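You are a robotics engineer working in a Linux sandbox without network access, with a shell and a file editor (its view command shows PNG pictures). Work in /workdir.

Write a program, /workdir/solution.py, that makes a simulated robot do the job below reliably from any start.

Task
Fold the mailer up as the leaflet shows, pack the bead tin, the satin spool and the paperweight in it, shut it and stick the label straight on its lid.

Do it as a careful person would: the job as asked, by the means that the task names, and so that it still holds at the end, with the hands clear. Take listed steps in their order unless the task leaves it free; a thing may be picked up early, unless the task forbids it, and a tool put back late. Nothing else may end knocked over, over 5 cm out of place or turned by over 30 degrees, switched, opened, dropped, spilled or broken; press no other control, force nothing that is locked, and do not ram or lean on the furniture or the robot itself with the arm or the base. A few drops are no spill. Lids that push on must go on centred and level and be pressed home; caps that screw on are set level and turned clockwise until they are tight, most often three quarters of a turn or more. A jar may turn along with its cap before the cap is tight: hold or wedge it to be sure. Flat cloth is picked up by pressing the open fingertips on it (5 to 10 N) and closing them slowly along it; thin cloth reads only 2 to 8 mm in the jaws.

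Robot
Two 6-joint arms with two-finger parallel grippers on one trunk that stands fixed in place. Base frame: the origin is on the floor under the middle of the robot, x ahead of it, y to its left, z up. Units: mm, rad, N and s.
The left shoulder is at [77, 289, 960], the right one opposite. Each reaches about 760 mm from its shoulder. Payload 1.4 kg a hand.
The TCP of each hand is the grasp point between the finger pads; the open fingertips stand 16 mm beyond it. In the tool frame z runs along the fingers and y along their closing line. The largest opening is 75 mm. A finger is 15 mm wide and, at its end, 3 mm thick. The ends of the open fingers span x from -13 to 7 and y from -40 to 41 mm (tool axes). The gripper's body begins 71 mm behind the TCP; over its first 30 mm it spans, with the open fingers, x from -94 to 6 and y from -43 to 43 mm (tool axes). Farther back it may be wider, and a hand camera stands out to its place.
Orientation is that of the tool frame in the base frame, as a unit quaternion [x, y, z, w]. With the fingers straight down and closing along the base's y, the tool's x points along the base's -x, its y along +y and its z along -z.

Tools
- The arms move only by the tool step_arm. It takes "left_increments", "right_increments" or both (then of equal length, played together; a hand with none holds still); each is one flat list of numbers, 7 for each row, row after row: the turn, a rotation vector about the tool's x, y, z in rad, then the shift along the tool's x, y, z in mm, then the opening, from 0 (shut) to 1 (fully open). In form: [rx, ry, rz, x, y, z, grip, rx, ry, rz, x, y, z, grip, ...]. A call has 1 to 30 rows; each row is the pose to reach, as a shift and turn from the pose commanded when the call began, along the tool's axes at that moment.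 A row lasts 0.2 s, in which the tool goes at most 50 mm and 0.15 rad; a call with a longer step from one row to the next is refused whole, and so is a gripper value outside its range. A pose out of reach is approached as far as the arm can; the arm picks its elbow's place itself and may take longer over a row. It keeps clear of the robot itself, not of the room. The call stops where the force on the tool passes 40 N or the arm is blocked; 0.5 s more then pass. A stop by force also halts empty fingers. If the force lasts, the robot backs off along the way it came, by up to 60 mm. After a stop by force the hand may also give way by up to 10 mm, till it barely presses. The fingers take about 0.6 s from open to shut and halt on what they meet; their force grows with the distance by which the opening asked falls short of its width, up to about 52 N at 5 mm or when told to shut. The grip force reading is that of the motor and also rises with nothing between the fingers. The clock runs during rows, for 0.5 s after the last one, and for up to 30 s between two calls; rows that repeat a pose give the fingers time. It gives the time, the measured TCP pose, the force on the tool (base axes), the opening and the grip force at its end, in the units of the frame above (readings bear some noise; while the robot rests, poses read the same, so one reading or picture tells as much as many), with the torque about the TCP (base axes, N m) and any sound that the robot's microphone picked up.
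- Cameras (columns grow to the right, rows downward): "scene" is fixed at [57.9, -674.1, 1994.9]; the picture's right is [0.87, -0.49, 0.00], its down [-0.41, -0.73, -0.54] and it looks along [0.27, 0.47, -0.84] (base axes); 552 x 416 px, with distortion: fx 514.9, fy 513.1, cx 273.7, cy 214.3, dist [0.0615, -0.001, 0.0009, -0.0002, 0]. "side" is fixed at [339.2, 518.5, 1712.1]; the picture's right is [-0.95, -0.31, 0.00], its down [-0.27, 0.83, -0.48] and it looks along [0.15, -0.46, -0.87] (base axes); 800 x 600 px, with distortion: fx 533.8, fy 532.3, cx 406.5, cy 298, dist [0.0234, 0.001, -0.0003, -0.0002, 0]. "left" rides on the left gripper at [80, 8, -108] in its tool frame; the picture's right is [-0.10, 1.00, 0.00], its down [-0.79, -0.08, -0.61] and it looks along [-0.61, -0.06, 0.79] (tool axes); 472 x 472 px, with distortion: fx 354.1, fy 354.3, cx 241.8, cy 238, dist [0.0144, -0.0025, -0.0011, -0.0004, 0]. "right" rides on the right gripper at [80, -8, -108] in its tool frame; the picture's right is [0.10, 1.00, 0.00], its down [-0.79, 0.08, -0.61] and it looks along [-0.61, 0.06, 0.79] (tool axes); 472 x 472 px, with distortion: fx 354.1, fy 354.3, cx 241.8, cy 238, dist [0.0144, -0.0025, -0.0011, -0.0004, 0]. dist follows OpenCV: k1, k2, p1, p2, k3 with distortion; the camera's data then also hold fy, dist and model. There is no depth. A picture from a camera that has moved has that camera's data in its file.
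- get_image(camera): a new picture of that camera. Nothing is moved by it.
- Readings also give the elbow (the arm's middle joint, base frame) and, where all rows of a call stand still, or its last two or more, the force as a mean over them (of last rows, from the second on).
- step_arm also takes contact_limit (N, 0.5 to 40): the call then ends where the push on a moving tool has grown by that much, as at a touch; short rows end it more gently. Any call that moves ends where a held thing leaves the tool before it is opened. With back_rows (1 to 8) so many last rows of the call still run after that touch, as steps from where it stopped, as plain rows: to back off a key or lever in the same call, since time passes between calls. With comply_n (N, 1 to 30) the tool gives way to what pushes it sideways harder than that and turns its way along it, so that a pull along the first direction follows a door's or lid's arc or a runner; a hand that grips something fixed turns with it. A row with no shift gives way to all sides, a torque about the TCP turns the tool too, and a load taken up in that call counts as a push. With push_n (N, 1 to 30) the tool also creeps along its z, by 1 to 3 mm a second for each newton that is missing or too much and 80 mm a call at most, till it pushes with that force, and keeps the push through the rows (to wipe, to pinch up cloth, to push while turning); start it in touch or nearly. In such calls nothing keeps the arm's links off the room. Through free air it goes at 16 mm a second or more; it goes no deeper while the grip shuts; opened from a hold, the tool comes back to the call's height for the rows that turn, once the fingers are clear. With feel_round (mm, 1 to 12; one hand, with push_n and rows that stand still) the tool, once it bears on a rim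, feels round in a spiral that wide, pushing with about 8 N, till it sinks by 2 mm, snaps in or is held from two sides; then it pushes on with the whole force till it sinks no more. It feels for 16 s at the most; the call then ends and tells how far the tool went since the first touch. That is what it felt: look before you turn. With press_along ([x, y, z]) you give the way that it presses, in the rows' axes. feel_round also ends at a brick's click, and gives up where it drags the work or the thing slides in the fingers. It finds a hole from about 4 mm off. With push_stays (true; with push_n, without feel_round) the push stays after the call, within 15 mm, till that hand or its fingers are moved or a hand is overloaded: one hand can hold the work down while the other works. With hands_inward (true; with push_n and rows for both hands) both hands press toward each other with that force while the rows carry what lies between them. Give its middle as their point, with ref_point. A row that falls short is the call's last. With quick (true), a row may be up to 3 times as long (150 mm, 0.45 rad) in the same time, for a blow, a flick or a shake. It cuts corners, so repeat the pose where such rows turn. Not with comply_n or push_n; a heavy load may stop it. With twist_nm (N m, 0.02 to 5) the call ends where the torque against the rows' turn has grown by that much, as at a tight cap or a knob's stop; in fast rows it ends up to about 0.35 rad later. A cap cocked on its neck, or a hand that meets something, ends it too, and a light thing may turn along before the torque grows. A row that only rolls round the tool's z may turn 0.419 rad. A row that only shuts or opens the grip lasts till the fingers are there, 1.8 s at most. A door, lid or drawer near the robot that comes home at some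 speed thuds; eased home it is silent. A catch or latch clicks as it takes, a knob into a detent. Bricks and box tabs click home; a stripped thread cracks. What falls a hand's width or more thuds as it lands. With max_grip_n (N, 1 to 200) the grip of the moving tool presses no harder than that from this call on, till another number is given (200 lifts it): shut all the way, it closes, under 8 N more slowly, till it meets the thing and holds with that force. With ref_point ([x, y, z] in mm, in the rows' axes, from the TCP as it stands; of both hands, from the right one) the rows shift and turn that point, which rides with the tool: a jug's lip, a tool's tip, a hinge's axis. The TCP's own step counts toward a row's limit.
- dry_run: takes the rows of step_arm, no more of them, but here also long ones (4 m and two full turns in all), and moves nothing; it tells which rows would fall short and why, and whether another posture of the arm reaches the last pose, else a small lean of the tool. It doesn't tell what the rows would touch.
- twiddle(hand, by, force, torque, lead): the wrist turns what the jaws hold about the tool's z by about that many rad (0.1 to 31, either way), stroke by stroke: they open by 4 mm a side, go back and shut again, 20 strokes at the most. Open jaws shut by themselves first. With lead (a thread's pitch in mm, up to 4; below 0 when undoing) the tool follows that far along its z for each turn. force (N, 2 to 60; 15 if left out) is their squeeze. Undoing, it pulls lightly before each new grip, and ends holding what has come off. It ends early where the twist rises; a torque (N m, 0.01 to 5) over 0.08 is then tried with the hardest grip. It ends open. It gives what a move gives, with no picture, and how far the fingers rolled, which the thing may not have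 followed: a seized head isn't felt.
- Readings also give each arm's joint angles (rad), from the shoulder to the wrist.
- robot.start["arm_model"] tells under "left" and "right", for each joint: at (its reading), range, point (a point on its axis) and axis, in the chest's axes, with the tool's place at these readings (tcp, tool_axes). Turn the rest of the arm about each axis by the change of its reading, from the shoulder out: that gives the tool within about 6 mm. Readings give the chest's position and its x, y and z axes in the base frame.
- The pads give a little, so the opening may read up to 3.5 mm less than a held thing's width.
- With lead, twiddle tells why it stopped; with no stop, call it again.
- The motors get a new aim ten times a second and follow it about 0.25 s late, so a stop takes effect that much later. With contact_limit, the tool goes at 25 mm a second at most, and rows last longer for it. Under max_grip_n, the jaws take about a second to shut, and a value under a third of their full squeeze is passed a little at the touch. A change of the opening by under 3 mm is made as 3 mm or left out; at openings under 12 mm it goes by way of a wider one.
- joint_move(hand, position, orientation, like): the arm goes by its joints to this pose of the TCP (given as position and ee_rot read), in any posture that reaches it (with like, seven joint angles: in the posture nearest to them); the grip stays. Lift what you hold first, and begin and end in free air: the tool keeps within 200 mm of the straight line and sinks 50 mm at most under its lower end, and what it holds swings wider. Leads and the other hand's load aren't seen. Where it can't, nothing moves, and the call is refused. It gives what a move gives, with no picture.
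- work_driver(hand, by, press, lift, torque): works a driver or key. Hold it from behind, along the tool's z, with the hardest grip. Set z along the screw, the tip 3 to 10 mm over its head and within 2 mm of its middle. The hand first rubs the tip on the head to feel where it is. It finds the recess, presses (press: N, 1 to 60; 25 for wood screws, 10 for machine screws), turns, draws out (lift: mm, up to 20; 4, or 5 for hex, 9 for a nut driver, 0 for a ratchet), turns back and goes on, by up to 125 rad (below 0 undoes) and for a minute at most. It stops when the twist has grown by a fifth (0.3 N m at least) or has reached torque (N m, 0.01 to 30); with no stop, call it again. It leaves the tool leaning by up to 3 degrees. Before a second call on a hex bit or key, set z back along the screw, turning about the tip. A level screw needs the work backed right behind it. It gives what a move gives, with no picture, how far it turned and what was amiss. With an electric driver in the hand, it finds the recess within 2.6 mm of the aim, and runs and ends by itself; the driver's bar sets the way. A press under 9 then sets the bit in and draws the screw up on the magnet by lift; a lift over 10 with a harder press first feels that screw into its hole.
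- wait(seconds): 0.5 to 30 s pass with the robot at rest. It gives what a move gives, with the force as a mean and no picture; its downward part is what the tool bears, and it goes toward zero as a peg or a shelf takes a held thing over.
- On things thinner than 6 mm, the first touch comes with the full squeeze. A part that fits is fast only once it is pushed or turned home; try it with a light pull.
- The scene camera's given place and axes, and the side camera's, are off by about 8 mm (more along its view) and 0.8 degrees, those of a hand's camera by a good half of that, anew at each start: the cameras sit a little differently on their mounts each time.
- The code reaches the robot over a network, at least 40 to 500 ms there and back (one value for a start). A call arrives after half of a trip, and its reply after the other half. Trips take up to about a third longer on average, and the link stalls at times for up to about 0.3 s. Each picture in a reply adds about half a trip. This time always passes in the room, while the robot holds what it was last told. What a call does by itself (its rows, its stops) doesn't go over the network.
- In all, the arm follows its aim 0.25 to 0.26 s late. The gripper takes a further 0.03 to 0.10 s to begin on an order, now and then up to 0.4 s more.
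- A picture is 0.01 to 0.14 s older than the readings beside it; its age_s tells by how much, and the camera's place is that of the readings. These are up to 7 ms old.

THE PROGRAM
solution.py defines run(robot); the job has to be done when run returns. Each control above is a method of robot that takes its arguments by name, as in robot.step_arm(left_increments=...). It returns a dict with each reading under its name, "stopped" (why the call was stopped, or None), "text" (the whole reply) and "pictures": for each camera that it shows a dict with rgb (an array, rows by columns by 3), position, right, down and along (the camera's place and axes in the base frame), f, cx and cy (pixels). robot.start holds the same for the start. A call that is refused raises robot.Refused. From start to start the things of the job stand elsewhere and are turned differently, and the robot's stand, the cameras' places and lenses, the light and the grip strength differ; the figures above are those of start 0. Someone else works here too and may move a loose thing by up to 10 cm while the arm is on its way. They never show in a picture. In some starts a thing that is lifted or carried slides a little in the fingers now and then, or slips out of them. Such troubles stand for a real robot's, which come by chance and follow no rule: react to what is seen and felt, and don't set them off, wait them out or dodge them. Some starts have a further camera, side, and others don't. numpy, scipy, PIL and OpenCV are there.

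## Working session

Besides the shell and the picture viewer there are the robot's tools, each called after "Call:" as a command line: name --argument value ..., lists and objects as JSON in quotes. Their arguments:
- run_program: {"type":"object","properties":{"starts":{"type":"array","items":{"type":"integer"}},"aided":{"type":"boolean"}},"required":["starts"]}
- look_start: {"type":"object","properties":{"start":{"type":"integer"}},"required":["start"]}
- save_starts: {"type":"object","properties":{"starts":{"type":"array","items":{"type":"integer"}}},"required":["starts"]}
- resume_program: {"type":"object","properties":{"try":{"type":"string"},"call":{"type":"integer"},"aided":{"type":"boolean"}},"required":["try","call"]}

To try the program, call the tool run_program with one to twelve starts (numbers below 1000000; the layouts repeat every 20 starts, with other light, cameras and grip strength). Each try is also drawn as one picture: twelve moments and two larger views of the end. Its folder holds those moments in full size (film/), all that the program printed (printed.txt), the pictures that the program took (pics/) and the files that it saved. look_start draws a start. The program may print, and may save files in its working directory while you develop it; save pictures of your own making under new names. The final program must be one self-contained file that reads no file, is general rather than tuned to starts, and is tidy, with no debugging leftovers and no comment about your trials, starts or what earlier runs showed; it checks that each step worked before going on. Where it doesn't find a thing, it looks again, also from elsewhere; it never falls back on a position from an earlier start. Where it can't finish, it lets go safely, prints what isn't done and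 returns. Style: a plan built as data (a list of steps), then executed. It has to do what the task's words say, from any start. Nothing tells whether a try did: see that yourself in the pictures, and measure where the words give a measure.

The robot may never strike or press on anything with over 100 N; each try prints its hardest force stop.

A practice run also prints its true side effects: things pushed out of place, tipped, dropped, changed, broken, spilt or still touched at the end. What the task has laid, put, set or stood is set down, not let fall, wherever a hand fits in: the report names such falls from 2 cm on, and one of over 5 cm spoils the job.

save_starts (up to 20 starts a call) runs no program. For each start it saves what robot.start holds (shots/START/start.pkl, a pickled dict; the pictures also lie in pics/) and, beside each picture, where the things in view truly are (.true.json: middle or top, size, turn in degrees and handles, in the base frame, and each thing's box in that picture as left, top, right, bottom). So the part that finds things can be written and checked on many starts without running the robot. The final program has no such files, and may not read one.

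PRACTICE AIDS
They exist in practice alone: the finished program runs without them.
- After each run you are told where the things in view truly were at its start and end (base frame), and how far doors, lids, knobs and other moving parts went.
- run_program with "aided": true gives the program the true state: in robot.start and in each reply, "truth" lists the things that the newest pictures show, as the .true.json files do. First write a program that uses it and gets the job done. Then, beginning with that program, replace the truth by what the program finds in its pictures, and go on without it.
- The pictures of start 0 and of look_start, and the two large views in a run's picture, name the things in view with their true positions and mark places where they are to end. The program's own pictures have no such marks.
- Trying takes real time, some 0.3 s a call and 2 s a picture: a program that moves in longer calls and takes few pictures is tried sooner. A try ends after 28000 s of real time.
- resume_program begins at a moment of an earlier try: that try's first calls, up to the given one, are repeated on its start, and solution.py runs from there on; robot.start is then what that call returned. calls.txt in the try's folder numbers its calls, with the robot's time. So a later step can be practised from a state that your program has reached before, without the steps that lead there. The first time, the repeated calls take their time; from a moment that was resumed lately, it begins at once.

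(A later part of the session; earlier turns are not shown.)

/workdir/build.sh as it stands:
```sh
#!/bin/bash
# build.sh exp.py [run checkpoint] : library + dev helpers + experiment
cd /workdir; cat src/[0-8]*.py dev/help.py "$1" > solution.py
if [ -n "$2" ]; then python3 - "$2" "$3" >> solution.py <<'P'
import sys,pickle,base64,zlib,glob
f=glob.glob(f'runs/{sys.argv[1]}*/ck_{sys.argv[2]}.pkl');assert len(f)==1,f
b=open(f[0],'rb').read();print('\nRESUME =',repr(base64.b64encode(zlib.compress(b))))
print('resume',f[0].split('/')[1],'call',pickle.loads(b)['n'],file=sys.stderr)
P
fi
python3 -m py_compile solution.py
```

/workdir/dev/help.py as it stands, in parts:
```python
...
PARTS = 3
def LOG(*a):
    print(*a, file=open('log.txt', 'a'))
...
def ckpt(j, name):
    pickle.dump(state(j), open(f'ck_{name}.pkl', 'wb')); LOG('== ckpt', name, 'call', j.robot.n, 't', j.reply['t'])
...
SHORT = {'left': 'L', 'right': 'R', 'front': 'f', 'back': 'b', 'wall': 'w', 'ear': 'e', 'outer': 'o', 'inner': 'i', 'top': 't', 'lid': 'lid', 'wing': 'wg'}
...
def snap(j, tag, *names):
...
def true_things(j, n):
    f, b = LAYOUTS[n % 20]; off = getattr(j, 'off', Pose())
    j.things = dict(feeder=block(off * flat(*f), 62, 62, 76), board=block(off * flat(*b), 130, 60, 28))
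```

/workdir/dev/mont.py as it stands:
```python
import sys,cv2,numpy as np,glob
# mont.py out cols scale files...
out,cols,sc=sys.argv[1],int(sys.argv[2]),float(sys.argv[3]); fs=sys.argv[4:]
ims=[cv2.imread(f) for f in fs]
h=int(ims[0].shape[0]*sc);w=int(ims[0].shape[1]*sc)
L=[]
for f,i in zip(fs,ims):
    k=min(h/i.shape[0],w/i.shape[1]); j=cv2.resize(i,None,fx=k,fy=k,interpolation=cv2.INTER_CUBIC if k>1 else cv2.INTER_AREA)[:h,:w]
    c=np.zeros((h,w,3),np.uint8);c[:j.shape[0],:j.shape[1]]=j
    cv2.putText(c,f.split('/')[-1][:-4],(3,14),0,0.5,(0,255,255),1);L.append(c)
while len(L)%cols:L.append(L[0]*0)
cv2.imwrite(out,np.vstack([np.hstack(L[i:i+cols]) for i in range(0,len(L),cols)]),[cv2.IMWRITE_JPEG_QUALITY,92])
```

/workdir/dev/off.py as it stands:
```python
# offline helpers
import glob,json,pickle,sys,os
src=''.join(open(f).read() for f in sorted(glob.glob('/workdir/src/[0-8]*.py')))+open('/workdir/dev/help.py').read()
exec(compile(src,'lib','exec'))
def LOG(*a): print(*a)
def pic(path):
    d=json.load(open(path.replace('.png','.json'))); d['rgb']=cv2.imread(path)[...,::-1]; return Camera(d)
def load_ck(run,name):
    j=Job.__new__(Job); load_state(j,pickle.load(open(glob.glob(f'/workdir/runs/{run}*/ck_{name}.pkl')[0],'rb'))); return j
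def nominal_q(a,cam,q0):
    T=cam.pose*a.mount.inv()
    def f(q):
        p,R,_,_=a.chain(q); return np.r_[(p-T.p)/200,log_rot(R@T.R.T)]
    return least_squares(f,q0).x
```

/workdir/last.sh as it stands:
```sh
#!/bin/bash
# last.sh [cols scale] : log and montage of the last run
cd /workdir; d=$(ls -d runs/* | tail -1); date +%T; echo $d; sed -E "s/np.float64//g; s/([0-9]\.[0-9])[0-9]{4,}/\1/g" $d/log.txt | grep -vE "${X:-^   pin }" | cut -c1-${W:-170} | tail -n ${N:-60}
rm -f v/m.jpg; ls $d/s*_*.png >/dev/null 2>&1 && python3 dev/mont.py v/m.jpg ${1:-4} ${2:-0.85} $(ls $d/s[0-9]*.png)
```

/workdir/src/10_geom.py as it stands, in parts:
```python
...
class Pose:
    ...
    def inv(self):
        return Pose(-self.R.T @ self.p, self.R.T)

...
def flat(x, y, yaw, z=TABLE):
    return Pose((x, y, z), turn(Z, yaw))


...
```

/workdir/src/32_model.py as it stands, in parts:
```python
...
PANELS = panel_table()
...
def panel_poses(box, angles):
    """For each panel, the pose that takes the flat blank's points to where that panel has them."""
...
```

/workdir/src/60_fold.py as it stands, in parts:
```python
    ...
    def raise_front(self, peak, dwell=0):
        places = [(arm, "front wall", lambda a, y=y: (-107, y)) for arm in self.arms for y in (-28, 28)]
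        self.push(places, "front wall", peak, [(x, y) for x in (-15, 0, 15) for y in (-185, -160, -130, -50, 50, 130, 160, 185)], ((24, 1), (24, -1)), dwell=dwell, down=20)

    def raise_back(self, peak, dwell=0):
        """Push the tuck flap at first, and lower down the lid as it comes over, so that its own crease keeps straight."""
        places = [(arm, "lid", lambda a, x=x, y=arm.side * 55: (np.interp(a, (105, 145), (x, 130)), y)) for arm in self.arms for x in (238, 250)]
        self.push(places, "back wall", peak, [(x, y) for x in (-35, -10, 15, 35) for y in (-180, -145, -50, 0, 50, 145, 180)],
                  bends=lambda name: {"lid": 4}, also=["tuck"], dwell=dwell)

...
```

```bash
cd /workdir && cat >> dev/help.py <<'P'
def pname(n): return n[7:].replace(' flap', '')
def sync(j):
    m = j.robot.truth['mailer']; T = flat(*m['centre'][:2], m['yaw'] + 90)
    if not hasattr(j, 'off'): j.off = j.box * T.inv()
    j.box = j.off * T
    seen = {pname(n): t for n, t in j.robot.truth.items() if 'now' in t and t['seen'] >= j.robot.mark}
    for n, t in seen.items(): j.angles[n] = t['now']
    def up(n): return [] if n == 'floor' else [n] + up(PANELS[n][0])
    miss = sorted({p for n in seen for p in up(n)} - set(seen))
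    if miss:
        def f(v):
            P = panel_poses(T, {**j.angles, **dict(zip(miss, v))}); out = [(v - [j.angles[k] for k in miss]) * .05]
            for n, t in seen.items():
                o = np.array(PANELS[n][3]); out.append(P[n]((*(o.min(0) + o.max(0)) / 2, 1.1)) - t['centre'])
            return np.concatenate(out)
        j.angles.update(zip(miss, least_squares(f, [j.angles[k] for k in miss], loss='soft_l1').x))
    LOG('  state', ' '.join(''.join(SHORT.get(w, w) for w in n.split()) + f"={a:.0f}" + '?' * (n not in seen) for n, a in j.angles.items() if abs(a) > 3))
P
cat > dev/e4.py <<'P'
def experiment(j):
    global PARTS; PARTS=3
    true_things(j,14)
    j.raise_back(162,12); snap(j,'b'); sync(j); ckpt(j,'back')
    if j.angles['back wall']<70: return
    j.raise_front(165,12); snap(j,'f'); sync(j); ckpt(j,'front')
P
./build.sh dev/e4.py 048 fstart
```

```text
resume 048_start14 call 128
```

Call:
resume_program --try "048_start14" --call 128 --aided true

```text
start 14: the program ran to its end; ended at 456 s after 30 calls; force stops 0; side effects: none; picture: runs/055_start14/film.png
truly, at the start (base frame, mm): mailer middle [356.0, 108.0, 741.0], turned -88.0 degrees; bead tin middle [399.0, -214.0, 758.0], turned -74.0 degrees; mailer inside top [360.0, 108.0, 743.0], turned -88.0 degrees; satin spool middle [312.0, -230.0, 758.0], turned -74.0 degrees; paperweight middle [482.0, -185.0, 758.0], turned -68.0 degrees; label middle [371.0, 424.0, 815.0], turned -107.0 degrees; mailer left outer wall middle [352.0, 228.0, 741.0], turned to -0.0 degrees (shut 90.0, open 0.0); mailer left wall top middle [350.0, 263.0, 741.0], turned to 0.0 degrees (shut 90.0, open 0.0); mailer left front ear middle [268.0, 213.0, 741.0], turned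 to -0.0 degrees (shut 90.0, open 0.0); mailer left back ear middle [436.0, 220.0, 741.0], turned to 0.0 degrees (shut 90.0, open 0.0); mailer front wall middle [271.0, 105.0, 741.0], turned to 0.0 degrees (shut 90.0, open 0.0); mailer left inner wall middle [349.0, 297.0, 741.0], turned to 0.0 degrees (shut 90.0, open 0.0); mailer back wall middle [442.0, 111.0, 741.0], turned to -0.0 degrees (shut 90.0, open 0.0); mailer left lid wing middle [522.0, 215.0, 741.0], turned to 0.0 degrees (shut 90.0, open 0.0); mailer lid middle [526.0, 115.0, 741.0], turned to -0.0 degrees (shut 90.0, open 0.0); mailer right outer wall middle [361.0, -12.0, 741.0], turned to -0.0 degrees (shut 90.0, open 0.0)
truly, at the end (base frame, mm): mailer middle [407.0, 96.0, 742.0], turned -83.0 degrees; bead tin middle [399.0, -214.0, 758.0], turned -74.0 degrees; satin spool middle [312.0, -230.0, 758.0], turned -74.0 degrees; paperweight middle [482.0, -185.0, 758.0], turned -68.0 degrees; label middle [371.0, 424.0, 815.0], turned -107.0 degrees; label feeder middle [408.0, 412.0, 777.0], turned -107.0 degrees; mailer left inner wall middle [383.0, 284.0, 743.0], turned to 1.0 degrees (shut 90.0, open 0.0); mailer left lid wing middle [435.0, 201.0, 855.0], turned to 0.0 degrees (shut 90.0, open 0.0); mailer left wall top middle [387.0, 250.0, 742.0], turned to 1.0 degrees (shut 90.0, open 0.0); mailer left front ear middle [332.0, 194.0, 772.0], turned to -22.5 degrees (shut 90.0, open 0.0); mailer left outer wall middle [392.0, 215.0, 741.0], turned to 0.0 degrees (shut 90.0, open 0.0); mailer left back ear middle [449.0, 211.0, 772.0], turned to -5.8 degrees (shut 90.0, open 0.0); order picking board middle [398.0, -209.0, 744.0], turned -74.0 degrees; mailer tuck flap middle [427.0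, 99.0, 933.0], turned to 0.1 degrees (shut 90.0, open 0.0); mailer lid middle [448.0, 101.0, 855.0], turned to 15.4 degrees (shut 90.0, open 0.0); mailer front wall middle [355.0, 89.0, 773.0], turned to 91.8 degrees (shut 90.0, open 0.0)
truly, parts that move: mailer left outer wall turns from 90 (shut) to 0 (open) degrees: -0 at the start, -0 to 0.1 on the way, 0 at the end; mailer left wall top turns from 90 (shut) to 0 (open) degrees: 0 at the start, 0 to 1.1 on the way, 1 at the end; mailer left front ear turns from 90 (shut) to 0 (open) degrees: -0 at the start, -22.5 to 7.6 on the way, -22.5 at the end; mailer left back ear turns from 90 (shut) to 0 (open) degrees: 0 at the start, -5.9 to 18.3 on the way, -5.8 at the end; mailer front wall turns from 90 (shut) to 0 (open) degrees: 0 at the start, 0 to 154.9 on the way, 91.8 at the end; mailer left inner wall turns from 90 (shut) to 0 (open) degrees: 0 at the start, 0 to 1.2 on the way, 1 at the end; mailer back wall turns from 90 (shut) to 0 (open) degrees: -0 at the start, -0 to 89.6 on the way, 89.4 at the end; mailer left lid wing turns from 90 (shut) to 0 (open) degrees: 0 at the start, 0 to 0 on the way, 0 at the end
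```

```bash
cd /workdir && N=100 X='^   pin |stroke|push|^[0-9]+ pin' W=170 ./last.sh 2 1
```

```text
02:38:45
runs/055_start14
134 {'back wall': 76, 'lid': 4} l at[108.6 54.9 186.1] err[-2.1 -0.1 -3.8] felt[-1.1 0.2 0.2] op0.0 | M407,96,746 8 t3 Row=2.4 lid=3.4
136 {'back wall': 119, 'lid': 4} l at[-34.6 54.7 141.4] err[-14.1 -0.3  5.3] felt[1.3 -1. -4.4] op0.0 | M407,96,745 8 t2 Rbe=-1.4 lid=14.3
138 {'back wall': 162, 'lid': 4} l at[-38.7 57.1 41.3] err[-20.8  2.1 15. ] felt[ 2.3 -1.3 -13.2] op0.0 | M407,96,741 8 t0 Lfe=7.5 fw=37.7 Row=-0.0 Rbe=-17.9 lid=32.2
141 off | M407,96,742 8 t0 Rbe=-12.0 lid=15.6
145 snap b | M407,96,742 8 t0 Liw=1.2 Lwt=1.1 Lbe=-5.9
  state fw=36 bw=90 lid=16 Lfe=7 Lbe=-6 Rbe=-12
== ckpt back call 145 t 386.2
150 {'ront wall': 71} l at[-53.8 -31.3 63.6] err[8.1 -3.3 5.9] felt[2.4 0.3 1.6] op24.2 | M407,96,750 8 t2 fw=83.8 Riw=2.3 Rwt=1.9 Row=-2.1
151 {'ront wall': 118} l at[-15.6 -28.8 56.7] err[4.4 -0.8 1.7] felt[3.  0.1 -1.6] op24.2 | M407,96,742 7 t0 fw=123.4 Riw=0.5 Rwt=-0.5 Row=0.3
152 {'ront wall': 165} l at[ 1.6 -29.3 41.7] err[-5. -1.3 18.2] felt[ 9.6 -1.4 -14.8] op23.7 | M407,96,741 7 t0 fw=145.0 Rfe=-15.1
154 off | M407,96,741 7 t0 fw=91.8 Rfe=-25.9
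158 snap f | M407,96,742 7 t0 Lfe=-22.5
  state fw=92 bw=89 lid=15 Lfe=-22 Lbe=-6 Rfe=-26 Rbe=-12
== ckpt front call 158 t 455.4
```

```bash
cd /workdir && wc -l src/*.py dev/help.py dev/off.py dev/e4.py && cat src/10_geom.py src/15_cam.py src/20_arm.py
```

```text
   96 src/10_geom.py
   62 src/15_cam.py
  246 src/20_arm.py
  121 src/30_blank.py
  130 src/32_model.py
   62 src/40_job.py
  119 src/50_moves.py
  307 src/60_fold.py
  125 dev/help.py
   14 dev/off.py
    6 dev/e4.py
 1288 total
"""Fold the mailer, pack it, shut it and label it.

Units are mm, degrees (for card and hand angles) and rad (for joints). The flat blank serves as the target by which
both arms and all cameras are calibrated; from then on poses are those of the true fingertips.
"""
import copy
from functools import partial
from itertools import product

import cv2
import numpy as np
from scipy.ndimage import map_coordinates
from scipy.optimize import least_squares
from scipy.spatial import cKDTree
from scipy.spatial.transform import Rotation, Slerp

TABLE = 740.0                       # height of the table's top
X, Y, Z = np.eye(3)


class Failed(Exception):
    """A step did not do what it should."""


# ---------------------------------------------------------------- geometry

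def vec(*v):
    return np.array(v, float)


def unit(v):
    return v / (np.linalg.norm(v, axis=-1, keepdims=True) + 1e-12)


def turn(axis, degrees):
    return Rotation.from_rotvec(np.radians(degrees) * unit(np.asarray(axis, float))).as_matrix()


def exp_rot(v):
    return Rotation.from_rotvec(v).as_matrix()


def log_rot(R):
    return Rotation.from_matrix(R).as_rotvec()


def sind(a):
    return np.sin(np.radians(a))


def cosd(a):
    return np.cos(np.radians(a))


def wrap(degrees, period=360.0):
    return (degrees + period / 2) % period - period / 2


class Pose:
    """A rigid placement: pose(points) maps points out of it, a * b chains two."""

    def __init__(self, p=(0, 0, 0), R=np.eye(3)):
        self.p, self.R = np.array(p, float), np.array(R, float)

    def __call__(self, points):
        return np.asarray(points, float) @ self.R.T + self.p

    def __mul__(self, other):
        return Pose(self(other.p), self.R @ other.R)

    def inv(self):
        return Pose(-self.R.T @ self.p, self.R.T)

    def shifted(self, d):
        return Pose(self.p + d, self.R)

    def towards(self, other, t):
        return Pose(self.p + (other.p - self.p) * t, self.R @ exp_rot(log_rot(self.R.T @ other.R) * t))

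    @property
    def yaw(self):
        return np.degrees(np.arctan2(self.R[1, 0], self.R[0, 0]))


def flat(x, y, yaw, z=TABLE):
    return Pose((x, y, z), turn(Z, yaw))


def hinge(point, axis, degrees):
    R = turn(axis, degrees)
    return Pose(point - R @ point, R)


def hand(yaw=0.0, lean=0.0, towards=0.0):
    """Fingers down and turned by yaw (at 0 the camera looks along x), then leant so that they point to a bearing."""
    return turn(turn(Z, towards) @ -Y, lean) @ turn(Z, yaw) @ np.diag([-1.0, 1.0, -1.0])


# ---------------------------------------------------------------- cameras

class Camera:
    """One picture with its lens and place."""

    def __init__(self, data):
        axes = np.array([data["right"], data["down"], data["along"]], float).T
        self.pose = Pose(data["position"], Rotation.from_matrix(axes).as_matrix())
        self.focal, self.centre = vec(data["f"], data.get("fy", data["f"])), vec(data["cx"], data["cy"])
        self.dist = np.array(data.get("dist", np.zeros(5)), float)
        self.rgb = np.ascontiguousarray(data["rgb"])
        logs = np.log(self.rgb.astype(np.float32) + 4)
        self.pink = logs[..., 0] + logs[..., 2] - 2 * logs[..., 1]
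        dark = cv2.morphologyEx((self.rgb.max(axis=2) < 70).astype(np.uint8), cv2.MORPH_OPEN, np.ones((5, 5)))
        self.hidden = cv2.dilate(dark, np.ones((5, 5)))

    def at(self, pose):
        other = copy.copy(self)
        other.pose = pose
        return other

    def pixels(self, local):
        """Pixels of points given in the camera's own axes."""
        x, y = (local[..., i] / np.maximum(local[..., 2], 1.0) for i in (0, 1))
        r2 = np.minimum(x * x + y * y, 3.0)
        k1, k2, p1, p2, _ = self.dist
        radial = 1 + k1 * r2 + k2 * r2 * r2
        return np.stack([x * radial + 2 * p1 * x * y + p2 * (r2 + 2 * x * x),
                         y * radial + 2 * p2 * x * y + p1 * (r2 + 2 * y * y)], axis=-1) * self.focal + self.centre

    def project(self, points):
        return self.pixels((np.asarray(points, float) - self.pose.p) @ self.pose.R)

    def on_level(self, pixels, z):
        """Where the pixels' rays meet a level plane."""
        K = np.array([[self.focal[0], 0, self.centre[0]], [0, self.focal[1], self.centre[1]], [0, 0, 1]])
        xy = cv2.undistortPoints(np.asarray(pixels, float).reshape(-1, 1, 2), K, self.dist).reshape(-1, 2)
        rays = np.c_[xy, np.ones(len(xy))] @ self.pose.R.T
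        return self.pose.p + rays * (z - self.pose.p[2]) / rays[:, 2:]

    def sample(self, image, points, outside=0):
        """The image's values at a grid of points in space."""
        uv = self.project(points).astype(np.float32)
        return cv2.remap(image, uv[..., 0], uv[..., 1], cv2.INTER_LINEAR, borderValue=outside)

    def card_edges(self, points, along, outward, reach):
        """Seek the step from card to no card across each projected edge point: (found, pixel, normal)."""
        uv = self.project(points)
        tangent = unit(self.project(points + 0.5 * along) - uv)
        normal = np.c_[-tangent[:, 1], tangent[:, 0]]
        normal *= np.sign(((self.project(points + outward) - uv) * normal).sum(axis=1))[:, None]
        t = np.arange(-reach - 1.5, reach + 1.6, 0.5)
        grid = (uv[:, None] + t[:, None] * normal[:, None])[..., ::-1].transpose(2, 0, 1)
        value, hidden = map_coordinates(self.pink, grid, order=1), map_coordinates(self.hidden, grid, order=0, cval=1) > 0
        step, t = np.where(hidden[:, :-6] | hidden[:, 6:], 0, value[:, :-6] - value[:, 6:]), t[3:-3]
        best = np.argmax(step * (1 - 0.3 * np.abs(t) / reach), axis=1)
        peak = step[np.arange(len(best)), best]
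        weight = np.clip(step - 0.6 * peak[:, None], 0, None) * (np.abs(t - t[best, None]) < 3)
        offset = (weight * t).sum(axis=1) / (weight.sum(axis=1) + 1e-9)
        return peak > 0.2, uv + offset[:, None] * normal, normal


# ---------------------------------------------------------------- arms

TIP = vec(0, 0, 16)                 # the fingertips, from the TCP
PAD = vec(0, 0, -11)                # where the pads bear, from the fingertips
OPENING = 75.0
PINS = 60.0, 32.0                   # the openings of a hand that holds the mailer down
STICTION = vec(2, 6, 4, 4, 4, 4) / 1000       # how far each joint stays behind its aim
STIFFNESS = vec(75, 75, 72, 15.5, 11, 10) * 1000    # of the motors, in N mm a rad
FLEX = vec(2, 0.8, 2.2, 5, 9, 10) / 1e6             # of the links, which the readings don't show, in rad a N mm
BACKLASH = vec(2, 1, 0, 0, 0.3, 0.3) / 1000   # how far each link stays behind its motor
# What is calibrated, as (expected value, spread): joint zeros; turn and shift of the camera's mount; turn and shift of
# the arm's foot; give of the joints under the arm's weight.
ARM_PRIOR = np.array([(0, .03)] * 3 + [(0, .07)] * 3 + [(0, .005)] * 3 + [(0, 3.5)] * 3 + [(0, .01), (-.015, .015), (0, .03)]
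                     + [(0, 20)] * 3 + [(.006, .005), (.025, .012), (.13, .05), (.22, .08)]).T


class Press:
    """A force that the hand is to exert at a point given from the fingertips, in the hand's axes."""

    def __init__(self, force=(0, 0, 0), at=(0, 0, 0), torque=(0, 0, 0)):
        self.force, self.at, self.torque = np.array([force, at, torque], float)

    def wrench(self, pose):
        return np.r_[self.force, np.cross(pose.R @ self.at, self.force) + self.torque]


class Key:
    """One moment of a stroke: the fingertips' pose and opening, what they press with, the panels' angles then, and
    by how many degrees the touch is aslant to the way that the panel goes."""

    def __init__(self, pose, opening, press=Press(), angles=None, slant=0.0):
        self.pose, self.opening, self.press, self.angles, self.slant = pose, opening, press, angles, slant
        self.holds = False          # whether the fingertip must be found to hold an edge here

    def shifted(self, d):
        return Key(self.pose.shifted(d), self.opening, angles=self.angles)

    def backed(self, distance):
        return self.shifted(-distance * self.pose.R[:, 2])


class Arm:
    """Kinematics of one arm, as its motors read them and as they truly are."""

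    def __init__(self, start, name):
        model = start["arm_model"][name]
        chest = Pose(start["chest position"], np.array(start["chest axes"]).T)
        self.name, self.side = name, 1 if name == "left" else -1
        self.joints = [i for i, a in enumerate(model["axis"]) if np.any(a)]
        self.zero, self.limits = np.array(model["at"])[self.joints], np.array(model["range"])[self.joints]
        self.points = chest(model["point"])[self.joints]
        self.axes = unit(np.array(model["axis"])[self.joints] @ chest.R.T)
        self.cross = np.array([np.cross(np.eye(3), a) for a in self.axes])
        self.tool = chest * Pose(model["tcp"], Rotation.from_matrix(np.array(model["tool_axes"]).T).as_matrix())
        self.mount = self.tool.inv() * Camera(start["pictures"][name]).pose
        self.errors = ARM_PRIOR[0].copy()
        self.q = self.zero.copy()           # as last read
        self.aim = self.zero.copy()         # where the joints should be
        self.sent = self.tool               # the pose last commanded
        self.drift = np.zeros(6)            # which way each joint last went, -1 to 1
        self.trim = np.zeros(6)             # added to the aim to make up for what the readings show
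        self.grip = 1.0
        self.wrench = np.zeros(6)           # the force and torque that the hand is told to exert

    def chain(self, q):
        """TCP place and axes, joint places and joint axes, for any array of joint readings."""
        R, t = np.eye(3), np.zeros(3)
        points, axes = np.empty(q.shape + (3,)), np.empty(q.shape + (3,))
        d = (q - self.zero)[..., None, None]
        turns = np.eye(3) + np.sin(d) * self.cross + (1 - np.cos(d)) * (self.cross @ self.cross)
        for j in range(6):
            points[..., j, :], axes[..., j, :] = R @ self.points[j] + t, R @ self.axes[j]
            R = R @ turns[..., j, :, :]
            t = points[..., j, :] - R @ self.points[j]
        return R @ self.tool.p + t, R @ self.tool.R, points, axes

    def true_chain(self, q, drift=0.0, errors=None):
        """The same for the true arm, with the fingertips' place for the TCP's."""
        e = self.errors if errors is None else errors
        p, R, points, axes = self.chain(q)
        load = np.zeros(q.shape)
        for centre, last, mass in ((points[..., 2, :], 2, 1.5), (points[..., 3, :], 3, 1.2), (p - R @ vec(44, 0, 110), 5, 1)):
            arm = centre[..., None, :] - points[..., :last, :]
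            load[..., :last] += mass * (arm[..., 0] * axes[..., :last, 1] - arm[..., 1] * axes[..., :last, 0]) / 1000
        p, R, points, axes = self.chain(q + e[:6] + load * np.r_[0, e[18:22], 0] - drift * BACKLASH)
        foot, about = exp_rot(e[12:15]), vec(380, 100, TABLE)
        shift = about - foot @ about + e[15:18]
        return (p + R @ TIP) @ foot.T + shift, foot @ R, points @ foot.T + shift, axes @ foot.T

    def true_mount(self, errors=None):
        """The camera, from the fingertips."""
        e = self.errors if errors is None else errors
        return Pose(self.mount.p + e[9:12] - TIP, exp_rot(e[6:9]) @ self.mount.R)

    def torques(self, q, wrench):
        tip, _, points, axes = self.true_chain(q)
        return (np.cross(axes, tip[..., None, :] - points) * wrench[..., None, :3] + axes * wrench[..., None, 3:]).sum(axis=-1)

    def give(self, q, wrench):
        """How far the joints' aims must lead for the hand to exert this."""
        return self.torques(q, wrench) * (1 / STIFFNESS + FLEX)

    @property
    def pose(self):
        return Pose(*self.true_chain(self.q - FLEX * self.torques(self.q, self.wrench), self.drift)[:2])

    @property
    def felt(self):
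        """The force that the fingertips exert, from how far the joints are behind their aims."""
        torques = (self.aim + self.give(self.aim, self.wrench) - self.q) * STIFFNESS
        levers = self.torques(self.q, np.eye(6)[:3]).T
        weights = 1 / (STICTION * STIFFNESS + 0.1 * np.abs(torques))
        return np.linalg.lstsq(levers * weights[:, None], torques * weights, rcond=None)[0]

    @property
    def goal(self):
        return Pose(*self.true_chain(self.aim)[:2])

    def solve(self, poses, q=None):
        """Joint readings that bring the fingertips to these poses, and how far each is from the joints' ends."""
        p, R = np.array([a.p for a in poses]), np.array([a.R for a in poses])
        q = np.broadcast_to(self.aim if q is None else q, (len(poses), 6)).copy()
        size, busy = np.full(len(q), np.inf), np.arange(len(q))
        for _ in range(40):
            at, axes_at, points, axes = self.true_chain(q[busy])
            miss = np.c_[(p[busy] - at) / 200, log_rot(R[busy] @ axes_at.swapaxes(1, 2))]
            before, size[busy] = size[busy], np.linalg.norm(miss, axis=1)
            J = np.concatenate([np.cross(axes, at[:, None] - points) / 200, axes], axis=2)
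            damping = (1e-4 + 0.05 * size[busy])[:, None, None] * np.eye(6)
            step = np.linalg.solve(J @ J.swapaxes(1, 2) + damping, J @ miss[..., None])[..., 0]
            q[busy] += step / np.maximum(1, np.abs(step).max(axis=1, keepdims=True) / 0.4)
            busy = busy[(size[busy] > 2e-4) & (size[busy] < 0.97 * before)]
            if not len(busy):
                break
        room = np.minimum(q - self.limits[:, 0], self.limits[:, 1] - q)
        room[:, 2] = np.minimum(room[:, 2], q[:, 2] - 0.3)
        return q, np.where(size < 2e-3, room.min(axis=1), -1.0)

    def posture(self, poses):
        """Solve from the arm's usual posture, turned towards each pose."""
        d = np.array([a.p for a in poses]) - self.points[0]
        q = np.tile(vec(0, 0.7, 1.4, 0.9, 1.57, 0), (len(poses), 1))
        q[:, 0] = np.arctan2(d[:, 1], d[:, 0]) * self.axes[0, 2]
        return self.solve(poses, q)

    def line(self, *stops, step=30.0, swing=7.0):
        """Rows along straight lines. A stop is a pose, or else an opening in mm or a Press for the poses after it."""
        poses, grips, wrenches, last, grip, wrench, press = [], [], [], self.goal, self.grip, self.wrench, None
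        for stop in stops:
            if isinstance(stop, Press):
                press = stop
            elif not isinstance(stop, Pose):
                grip = min(1.0, stop / OPENING)
            else:
                after = wrench if press is None else press.wrench(stop)
                angle = np.degrees(np.linalg.norm(log_rot(last.R.T @ stop.R)))
                n = int(np.ceil(max(np.linalg.norm(stop.p - last.p) / step, angle / swing, np.abs(after - wrench)[:3].max() / 4, 1e-3)))
                poses += [last.towards(stop, (i + 1) / n) for i in range(n)]
                grips += [grip] * n
                wrenches += list(np.linspace(wrench, after, n + 1)[1:])
                last, wrench = stop, after
        q, room = self.posture(poses)
        if room.min() < 0.03:
            raise Failed(f"the {self.name} hand cannot reach {poses[room.argmin()].p.round()}")
        return list(zip(q, grips, wrenches))

    def sweep(self, pose, opening=None):
        """Rows that turn the joints evenly to a pose."""
        (q,), (room,) = self.posture([pose])
        if room < 0.03:
            raise Failed(f"the {self.name} hand cannot reach {pose.p.round()}")
        return self.sweep_joints(q, opening=opening)

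    def sweep_joints(self, *stops, opening=None):
        """Rows that turn the joints evenly through these readings, easing off and in."""
        grip, path = self.grip if opening is None else min(1.0, opening / OPENING), np.array([self.aim, *stops])
        gone = np.r_[0, np.cumsum((np.abs(np.diff(path, axis=0)) * vec(1, 1, 1, 0.8, 0.8, 0.7)).max(axis=1) + 1e-6)]
        t = np.linspace(0, 1, 4 + int(gone[-1] / 0.075))[1:]
        return [(q, grip, np.zeros(6)) for q in np.transpose([np.interp(t * t * (3 - 2 * t) * gone[-1], gone, j) for j in path.T])]

    def commands(self, rows):
        """The TCP poses to send for these rows: ahead of their aims by what the joints stick and give."""
        out, aim, drift, last = [], self.aim, self.drift, self.sent
        for q, grip, wrench in rows:
            drift = np.clip(drift + (q - aim) / 0.002, -1, 1)
            pose = Pose(*self.chain(q + drift * STICTION + self.give(q, wrench) + self.trim)[:2])
            n = int(max(np.linalg.norm(pose.p - last.p) / 48, np.linalg.norm(log_rot(last.R.T @ pose.R)) / 0.145)) + 1
            out += [(last.towards(pose, (i + 1) / n), grip, q, drift, wrench) for i in range(n)]
            aim, last = q, pose
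        return out


class Machine:
    """The robot: plays rows on both arms and keeps their state."""

    def __init__(self, robot):
        self.robot, self.reply = robot, robot.start
        self.left, self.right = self.arms = [Arm(robot.start, name) for name in ("left", "right")]
        self.read(robot.start)

    def read(self, reply):
        self.reply = reply
        for arm in self.arms:
            tcp = Pose(reply[arm.name + "_position"], Rotation.from_quat(reply[arm.name + "_ee_rot"]).as_matrix())
            arm.q = np.array(reply[arm.name + "_joint angles"])[arm.joints]
            p, R, points, axes = arm.chain(arm.q)
            J = np.c_[np.cross(axes, p - points) / 0.1, axes / 0.001].T
            miss = np.r_[(tcp.p - p) / 0.1, log_rot(tcp.R @ R.T) / 0.001]
            arm.q += np.linalg.solve(J.T @ J + np.eye(6) / 0.001 ** 2, J.T @ miss)
            arm.tcp, arm.opening = tcp, reply[arm.name + "_opening"]
            arm.force = np.array(reply[arm.name + "_contact_force"])

    def play(self, rows, **options):
        """Play {arm: rows} together; the shorter list waits at its end. Tells what was heard."""
        plans = {arm: arm.commands(r) for arm, r in rows.items()}
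        count, heard = max(map(len, plans.values())), ""
        for first in range(0, count, 30):
            args = {}
            for arm, plan in plans.items():
                part = (plan + plan[-1:] * count)[first:min(count, first + 30)]
                steps = [(arm.sent.inv() * pose, grip) for pose, grip, *_ in part]
                args[arm.name + "_increments"] = [float(v) for s, grip in steps for v in (*log_rot(s.R), *s.p, grip)]
                arm.sent, arm.grip, arm.aim, arm.drift, arm.wrench = part[-1]
            self.read(self.robot.step_arm(**args, **options))
            heard += str(self.reply.get("sound", ""))
            if self.reply["stopped"] or "out of reach" in self.reply["text"]:
                for arm in plans:
                    arm.sent, arm.aim, arm.trim, arm.wrench = arm.tcp, arm.q.copy(), np.zeros(6), np.zeros(6)
                raise Failed(f"the arm stopped short: {self.reply['stopped'] or 'out of reach'}")
        return heard

    def move(self, arm, *stops, step=30.0, swing=7.0, **options):
        return self.play({arm: arm.line(*stops, step=step, swing=swing)}, **options)

    def settle(self):
        """Wait till the arms have stopped swinging."""
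        for _ in range(5):
            before = np.array([arm.q for arm in self.arms])
            self.read(self.robot.wait(seconds=0.6))
            if np.abs(before - [arm.q for arm in self.arms]).max() < 0.0015:
                break

    def picture(self, name):
        return Camera(self.robot.get_image(camera=name)["pictures"][name])
```

```bash
cd /workdir && cat src/30_blank.py src/32_model.py
```

```text
# ---------------------------------------------------------------- the mailer
# Its frame: the origin is under the middle of the floor, x points to the lid, y to the left.

CARD = 2.2
HALF_X, HALF_Y, WALL, LID = 54.0, 88.3, 63.0, 104.5
EAR_Y, WING_Y, ROLL = 84.7, 76.5, 6.7
# Cut edges of the left half of the flat blank, with the card on their right.
CUTS = [[(-106.6, 0), (-108, 5.4), (-112, 9.4), (-117.4, 10.8), (-117.4, 86)],
        [(-115, 89), (-114, 108.6), (-99.1, 135.1), (-61, 135.1)], [(-55.8, 137), (-55.8, 151)],
        [(-51.6, 160), (-48.6, 219.4), (-41, 219.4)], [(-15, 219.4), (15, 219.4)], [(41, 219.4), (48.6, 219.4), (51.6, 160)],
        [(55.8, 151), (55.8, 137)], [(61, 135.1), (99.1, 135.1), (114, 108.6), (115, 92)],
        [(122.2, 92), (129.4, 103), (138.7, 113), (162.8, 131), (196.1, 131), (214.9, 78.2)],
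        [(226, 72.8), (265, 72.5), (278.5, 58), (278.5, 0)]]
SLOTS = [[(x, 79.9), (x + 21.1, 79.9), (x + 21.1, 83.5), (x, 83.5), (x, 79.9)] for x in (17.7, -38.8)]


def edge_points(lines, spacing=3.0):
    """Points on the top face along these cuts and their mirror images, with the cuts' directions and outward normals."""
    points, along = [], []
    for line in lines:
        for a, b in zip(np.array(line), np.array(line)[1:]):
            n = max(1, int(np.linalg.norm(b - a) / spacing))
            points += [(*(a + (b - a) * (i + 1) / (n + 1)), CARD) for i in range(n)]
            along += [(*unit(b - a), 0)] * n
    return [np.vstack([v, v * vec(1, -1, 1)]) for v in (np.array(points), np.array(along), np.cross(Z, along))]


FLAT_EDGES = edge_points(CUTS + SLOTS)


def flat_edges(camera, blank, reach):
    """The flat blank's edges that a picture shows: points in the blank's frame, pixels and normals."""
    points, along, outward = FLAT_EDGES
    found, pixels, normals = camera.card_edges(blank(points), along @ blank.R.T, outward @ blank.R.T, reach)
    return points[found], pixels[found], normals[found]


def place_camera(camera, blank, seeds, reaches, spread=(0.04, 8.0)):
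    """Move a camera till the flat blank's outline fits its picture: (share of the edges that fit, camera, edges)."""
    def moved(v):
        return camera.at(camera.pose * Pose(v[3:] * spread[1], exp_rot(v[:3] * spread[0])))

    fits = []
    for v in seeds:
        for reach in reaches:
            points, pixels, normals = flat_edges(moved(v), blank, reach)
            fit = least_squares(lambda v: np.r_[((moved(v).project(blank(points)) - pixels) * normals).sum(axis=1),
                                                v * min(1, reach / 12)], v, loss="cauchy", f_scale=reach / 5, max_nfev=6)
            v = fit.x
        good = np.abs(fit.fun[:-6]) < 1.2
        in_view = np.sum(moved(v).sample(1 - camera.hidden, blank(FLAT_EDGES[0])[None]) > 0)
        fits.append((good.sum() / max(in_view, 120), moved(v), (points[good], pixels[good], normals[good])))
        if fits[-1][0] > 0.85:
            break
    return max(fits, key=lambda fit: fit[0])


def spot_blank(cameras):
    """The flat blank's rough pose, by sliding its shape over the fixed cameras' views of the table."""
    size, low = 4.0, vec(-150, -650)
    grid = np.stack(np.meshgrid(low[0] + size * np.arange(300), low[1] + size * np.arange(370), [TABLE], indexing="ij"), -1)[:, :, 0]
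    evidence = np.zeros(grid.shape[:2], np.float32)
    for camera in cameras:
        pink, seen = camera.sample(camera.pink, grid), camera.sample(1 - camera.hidden, grid) > 0
        table = np.median(pink[100:200, 60:300][seen[100:200, 60:300]])
        evidence += np.where(seen, np.clip((pink - table - 0.28) / 0.12, -1, 1), 0)
    half = np.vstack(CUTS)
    outline = np.vstack([half, half[::-1] * (1, -1)])
    best = (-np.inf,)
    for yaw in range(-60, 61, 2):
        shape = np.zeros((151, 151), np.uint8)
        cv2.fillPoly(shape, [np.int32((outline @ turn(Z, yaw)[:2, :2].T / size + 75)[:, ::-1].round())], 1)
        template = 2.0 * shape - cv2.dilate(shape, np.ones((11, 11)))
        score = cv2.matchTemplate(evidence, template.astype(np.float32), cv2.TM_CCORR) / shape.sum()
        i, j = np.unravel_index(score.argmax(), score.shape)
        best = max(best, (score[i, j], *grid[i + 75, j + 75, :2], yaw))
    return best[0], flat(*best[1:])


# ---------------------------------------------------------------- calibration

FINGER_ENDS = np.array([(6, -39, -1.0), (6, 39, -1.0)])      # the open fingers' corners that a hand's camera sees


def finger_ends(cameras, mount):
    """The pixels of the open fingers' ends, from what stays dark in all of a hand's pictures."""
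    grey = np.percentile([c.rgb.max(axis=2) / np.median(c.rgb[:150].max(axis=2)) for c in cameras], 65, axis=0)
    ends = []
    for u0, v0 in cameras[0].at(mount).project(FINGER_ENDS).round().astype(int):
        window = grey[v0 - 45:v0 + 50, u0 - 40:u0 + 40]
        dark, light = np.percentile(window, 4), np.median(window[:6])
        _, labels, stats, _ = cv2.connectedComponentsWithStats((window < (dark + light) / 2).astype(np.uint8))
        finger = max(set(labels[-1]) - {0}, key=lambda i: stats[i, 4])
        top = stats[finger, 1]
        u = int(round(np.nonzero(labels[top:top + 4] == finger)[1].mean()))
        end = window[top - 4:top + 5, u - 8:u + 9]
        cover = np.clip((np.median(end[:2]) - end) / (np.median(end[:2]) - end[-1].min()), 0, 1)
        cover[cover < 0.15] = 0
        ends.append((u0 - 40 + u + (cover[:8] * np.arange(-8, 9)).sum() / cover[:8].sum(),
                     v0 - 45 + top + 4.5 - cover[:, 7:10].mean(axis=1).sum()))
    return np.array(ends)


def fit_arm(arm, views, blank, ends=None):
    """Set the arm's errors so that its views of the blank, and of its own fingers, fit. Gives the misfit in pixels."""
    q, drift = np.array([v[0] for v in views]), np.array([v[1] for v in views])

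    def misfit(u):
        errors = ARM_PRIOR[0] + u * ARM_PRIOR[1]
        mount, out = arm.true_mount(errors), [u]
        for p, R, (_, _, camera, (points, pixels, normals)) in zip(*arm.true_chain(q, drift, errors)[:2], views):
            out.append(((camera.at(Pose(p, R) * mount).project(blank(points[::3])) - pixels[::3]) * normals[::3]).sum(axis=1) / 3)
        if ends is not None:
            out.append((views[0][2].at(mount).project(FINGER_ENDS) - ends).ravel() / 0.15)
        return np.concatenate(out)

    fit = least_squares(misfit, (arm.errors - ARM_PRIOR[0]) / ARM_PRIOR[1], max_nfev=10)
    arm.errors = ARM_PRIOR[0] + fit.x * ARM_PRIOR[1]
    return 3 * np.sqrt(np.mean(fit.fun[len(arm.errors):] ** 2))


def panel_table():
    """Each panel, parents first: (parent, the middle of its crease, the bearing it lies out along, its outline)."""
    def both(*half):
        return [*half, *[(x, -y) for x, y in half[::-1]]]

    panels = {"floor": (None, (0, 0), 0, both((-HALF_X, HALF_Y), (HALF_X, HALF_Y))),
              "front wall": ("floor", (-HALF_X, 0), 180, both((-117.4, 86), (-HALF_X, 86))),
              "back wall": ("floor", (HALF_X, 0), 0, both((HALF_X, 86), (117, 86))),
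              "lid": ("back wall", (117, 0), 0, both((117, 77.5), (221.5, 77.5))),
              "tuck": ("lid", (221.5, 0), 0, both((221.5, 72.7), (265, 72.5), (278.5, 58)))}
    ear = [(56.5, EAR_Y), (115, EAR_Y), (114, 108.6), (99.1, 135.1), (57, 135.1)]
    wing = [(118, WING_Y), (122.2, 92), (129.4, 103), (138.7, 113), (162.8, 131), (196.1, 131), (215.5, WING_Y)]
    for side, s in (("left", 1), ("right", -1)):
        for name, parent, (x, y), outline in (
                ("front ear", "front wall", (-85.5, EAR_Y), [(-x, y) for x, y in ear]),
                ("back ear", "back wall", (85.5, EAR_Y), ear),
                ("outer wall", "floor", (0, HALF_Y), [(-55.8, HALF_Y), (-55.8, 151.3), (55.8, 151.3), (55.8, HALF_Y)]),
                ("wall top", side + " outer wall", (0, 151.3), [(-53, 151.3), (-52, 158), (52, 158), (53, 151.3)]),
                ("inner wall", side + " wall top", (0, 158), [(-51.6, 158), (-48.6, 219.4), (48.6, 219.4), (51.6, 158)]),
                ("lid wing", "lid", (170, WING_Y), wing)):
            panels[f"{side} {name}"] = (parent, (x, s * y), s * 90, [(x, s * y) for x, y in outline])
    return panels


PANELS = panel_table()
COVER = [(117, 76), (265, 73), (278.5, 58), (278.5, -58), (265, -73), (117, -76)]     # the lid with its flap unfolded


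def crease_frame(name):
    """A crease's frame in the flat blank: x runs out along the panel, y along the crease."""
    _, (x, y), bearing, _ = PANELS[name]
    return flat(x, y, bearing, CARD / 2)


def strength(name):
    """The moment at which a crease yields, in N mm."""
    outline = crease_frame(name).inv()(np.c_[PANELS[name][3], np.zeros(len(PANELS[name][3]))])
    return 1.6 * np.ptp(outline[outline[:, 0] < 3, 1])


def rest_after(peak):
    """Card springs back: where a crease rests after it has been folded this far."""
    return 0.575 * (peak - 10)


def peak_for(rest):
    return 10 + rest / 0.575


def panel_poses(box, angles):
    """For each panel, the pose that takes the flat blank's points to where that panel has them."""
    poses = {"floor": box}
    for name, (parent, *_) in list(PANELS.items())[1:]:
        crease = crease_frame(name)
        poses[name] = poses[parent] * hinge(crease.p, -crease.R[:, 1], angles[name])
    return poses


# ---------------------------------------------------------------- keeping clear

class Slab:
    """A convex outline with a thickness, as something to keep clear of."""

    def __init__(self, pose, outline, low, high):
        corners = np.array(outline, float)
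        normals = unit((np.roll(corners, -1, axis=0) - corners) @ np.array([[0, -1.0], [1, 0]]))
        self.normals = normals * np.sign(((corners - corners.mean(axis=0)) * normals).sum(axis=1))[:, None]
        self.pose, self.offsets, self.low, self.high = pose, (corners * self.normals).sum(axis=1), low, high

    def distance(self, points):
        p = (points - self.pose.p) @ self.pose.R
        across, up = (p[..., :2] @ self.normals.T - self.offsets).max(axis=-1), np.maximum(self.low - p[..., 2], p[..., 2] - self.high)
        return np.hypot(np.maximum(across, 0), np.maximum(up, 0)) + np.minimum(np.maximum(across, up), 0)


def block(pose, half_x, half_y, height):
    return Slab(pose, [(half_x, half_y), (half_x, -half_y), (-half_x, -half_y), (-half_x, half_y)], -50, height)


PLINTH = block(flat(-22, 0, 0), 200, 430, 128)      # the robot's own stand
TRUNK = block(flat(-60, 0, 0), 200, 400, 330)


HANDS = np.array([hand(yaw, lean, towards * 360 / count) for yaw in np.arange(-135, 136, 22.5)
                  for lean, count in ((0, 1), (17, 8), (34, 12), (50, 16), (66, 16)) for towards in range(count)])


def hand_balls(side):
    """Balls that fill a shut hand, from its fingertips: x, y, z, radius, and the share of the opening they move by."""
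    balls = [(x, s * r, z, r, s / 2) for z, r, n in ((-13, 3.3, 3), (-23, 4.7, 3), (-35, 6.5, 3), (-49, 9, 3), (-63, 12, 3))
             for x in np.linspace(0.75 * z - 6 + r, 6 - r, n) for s in (-1, 1)]
    balls += [(x, s * 32, -85, 11, s / 8) for x in (-83, -55, -28, -1) for s in (-1, 0, 1)]
    balls += [(-44, 0, z, 30, 0) for z in (-120, -150)] + [(88, side * 8, -131, 21, 0), (55, side * 5, -118, 14, 0), (20, 0, -110, 16, 0)]
    return np.array(balls)


FINGER_BALLS = 30                                   # how many of them belong to the fingers


def arm_balls(arm, rows, sent=False):
    """Centres (row, ball, 3) and radii of the balls that fill a hand and its arm: as they are, or as commanded."""
    q = np.array([row[0] for row in rows])
    tip, R, joints, axes = arm.true_chain(q)
    if sent:
        tip, R, joints, axes = arm.chain(q + arm.give(q, np.array([row[2] for row in rows])))
        tip = tip + R @ TIP
    balls, openings = hand_balls(arm.side), OPENING * np.array([row[1] for row in rows])
    local = balls[:, :3] + openings[:, None, None] * balls[:, 4:] * Y
    wrist = tip - R @ vec(44, 0, 182)
    links = [wrist, joints[:, 4], joints[:, 4] + 0.8 * (joints[:, 4] - wrist), (wrist + joints[:, 3]) / 2]
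    links += [joints[:, a] + t * (joints[:, a - 1] - joints[:, a]) for a in (3, 2) for t in (0, 0.2, 0.4, 0.6, 0.8)]
    centres = np.concatenate([tip[:, None] + local @ R.swapaxes(1, 2), np.stack(links, axis=1)], axis=1)
    return centres, np.r_[balls[:, 3], 32, 32, 42, 34, np.full(10, 40.0)]


def gap(mine, theirs):
    """For each row of one set of balls, the least gap to any row of another."""
    (centres, radii), (others, sizes) = mine, theirs
    points = centres.reshape(-1, 3)
    gaps = [cKDTree(others[:, sizes == size].reshape(-1, 3)).query(points)[0] - size for size in np.unique(sizes)]
    return (np.min(gaps, axis=0).reshape(centres.shape[:2]) - radii).min(axis=1)


def finger_edges(opening, side):
    """Points along the edges of one finger, from the middle between the fingertips, and the edges' directions."""
    s = np.r_[np.arange(0, 30, 0.75), np.arange(30, 68, 2)]
    edges = np.array([np.c_[x, side * (opening / 2 + y), -s] for x in (6 + 0 * s, -6 - 0.75 * s) for y in (0 * s, 2.7 + 0.28 * s)])
    return np.stack([edges, unit(np.gradient(edges, axis=1))]).reshape(2, -1, 3)
```

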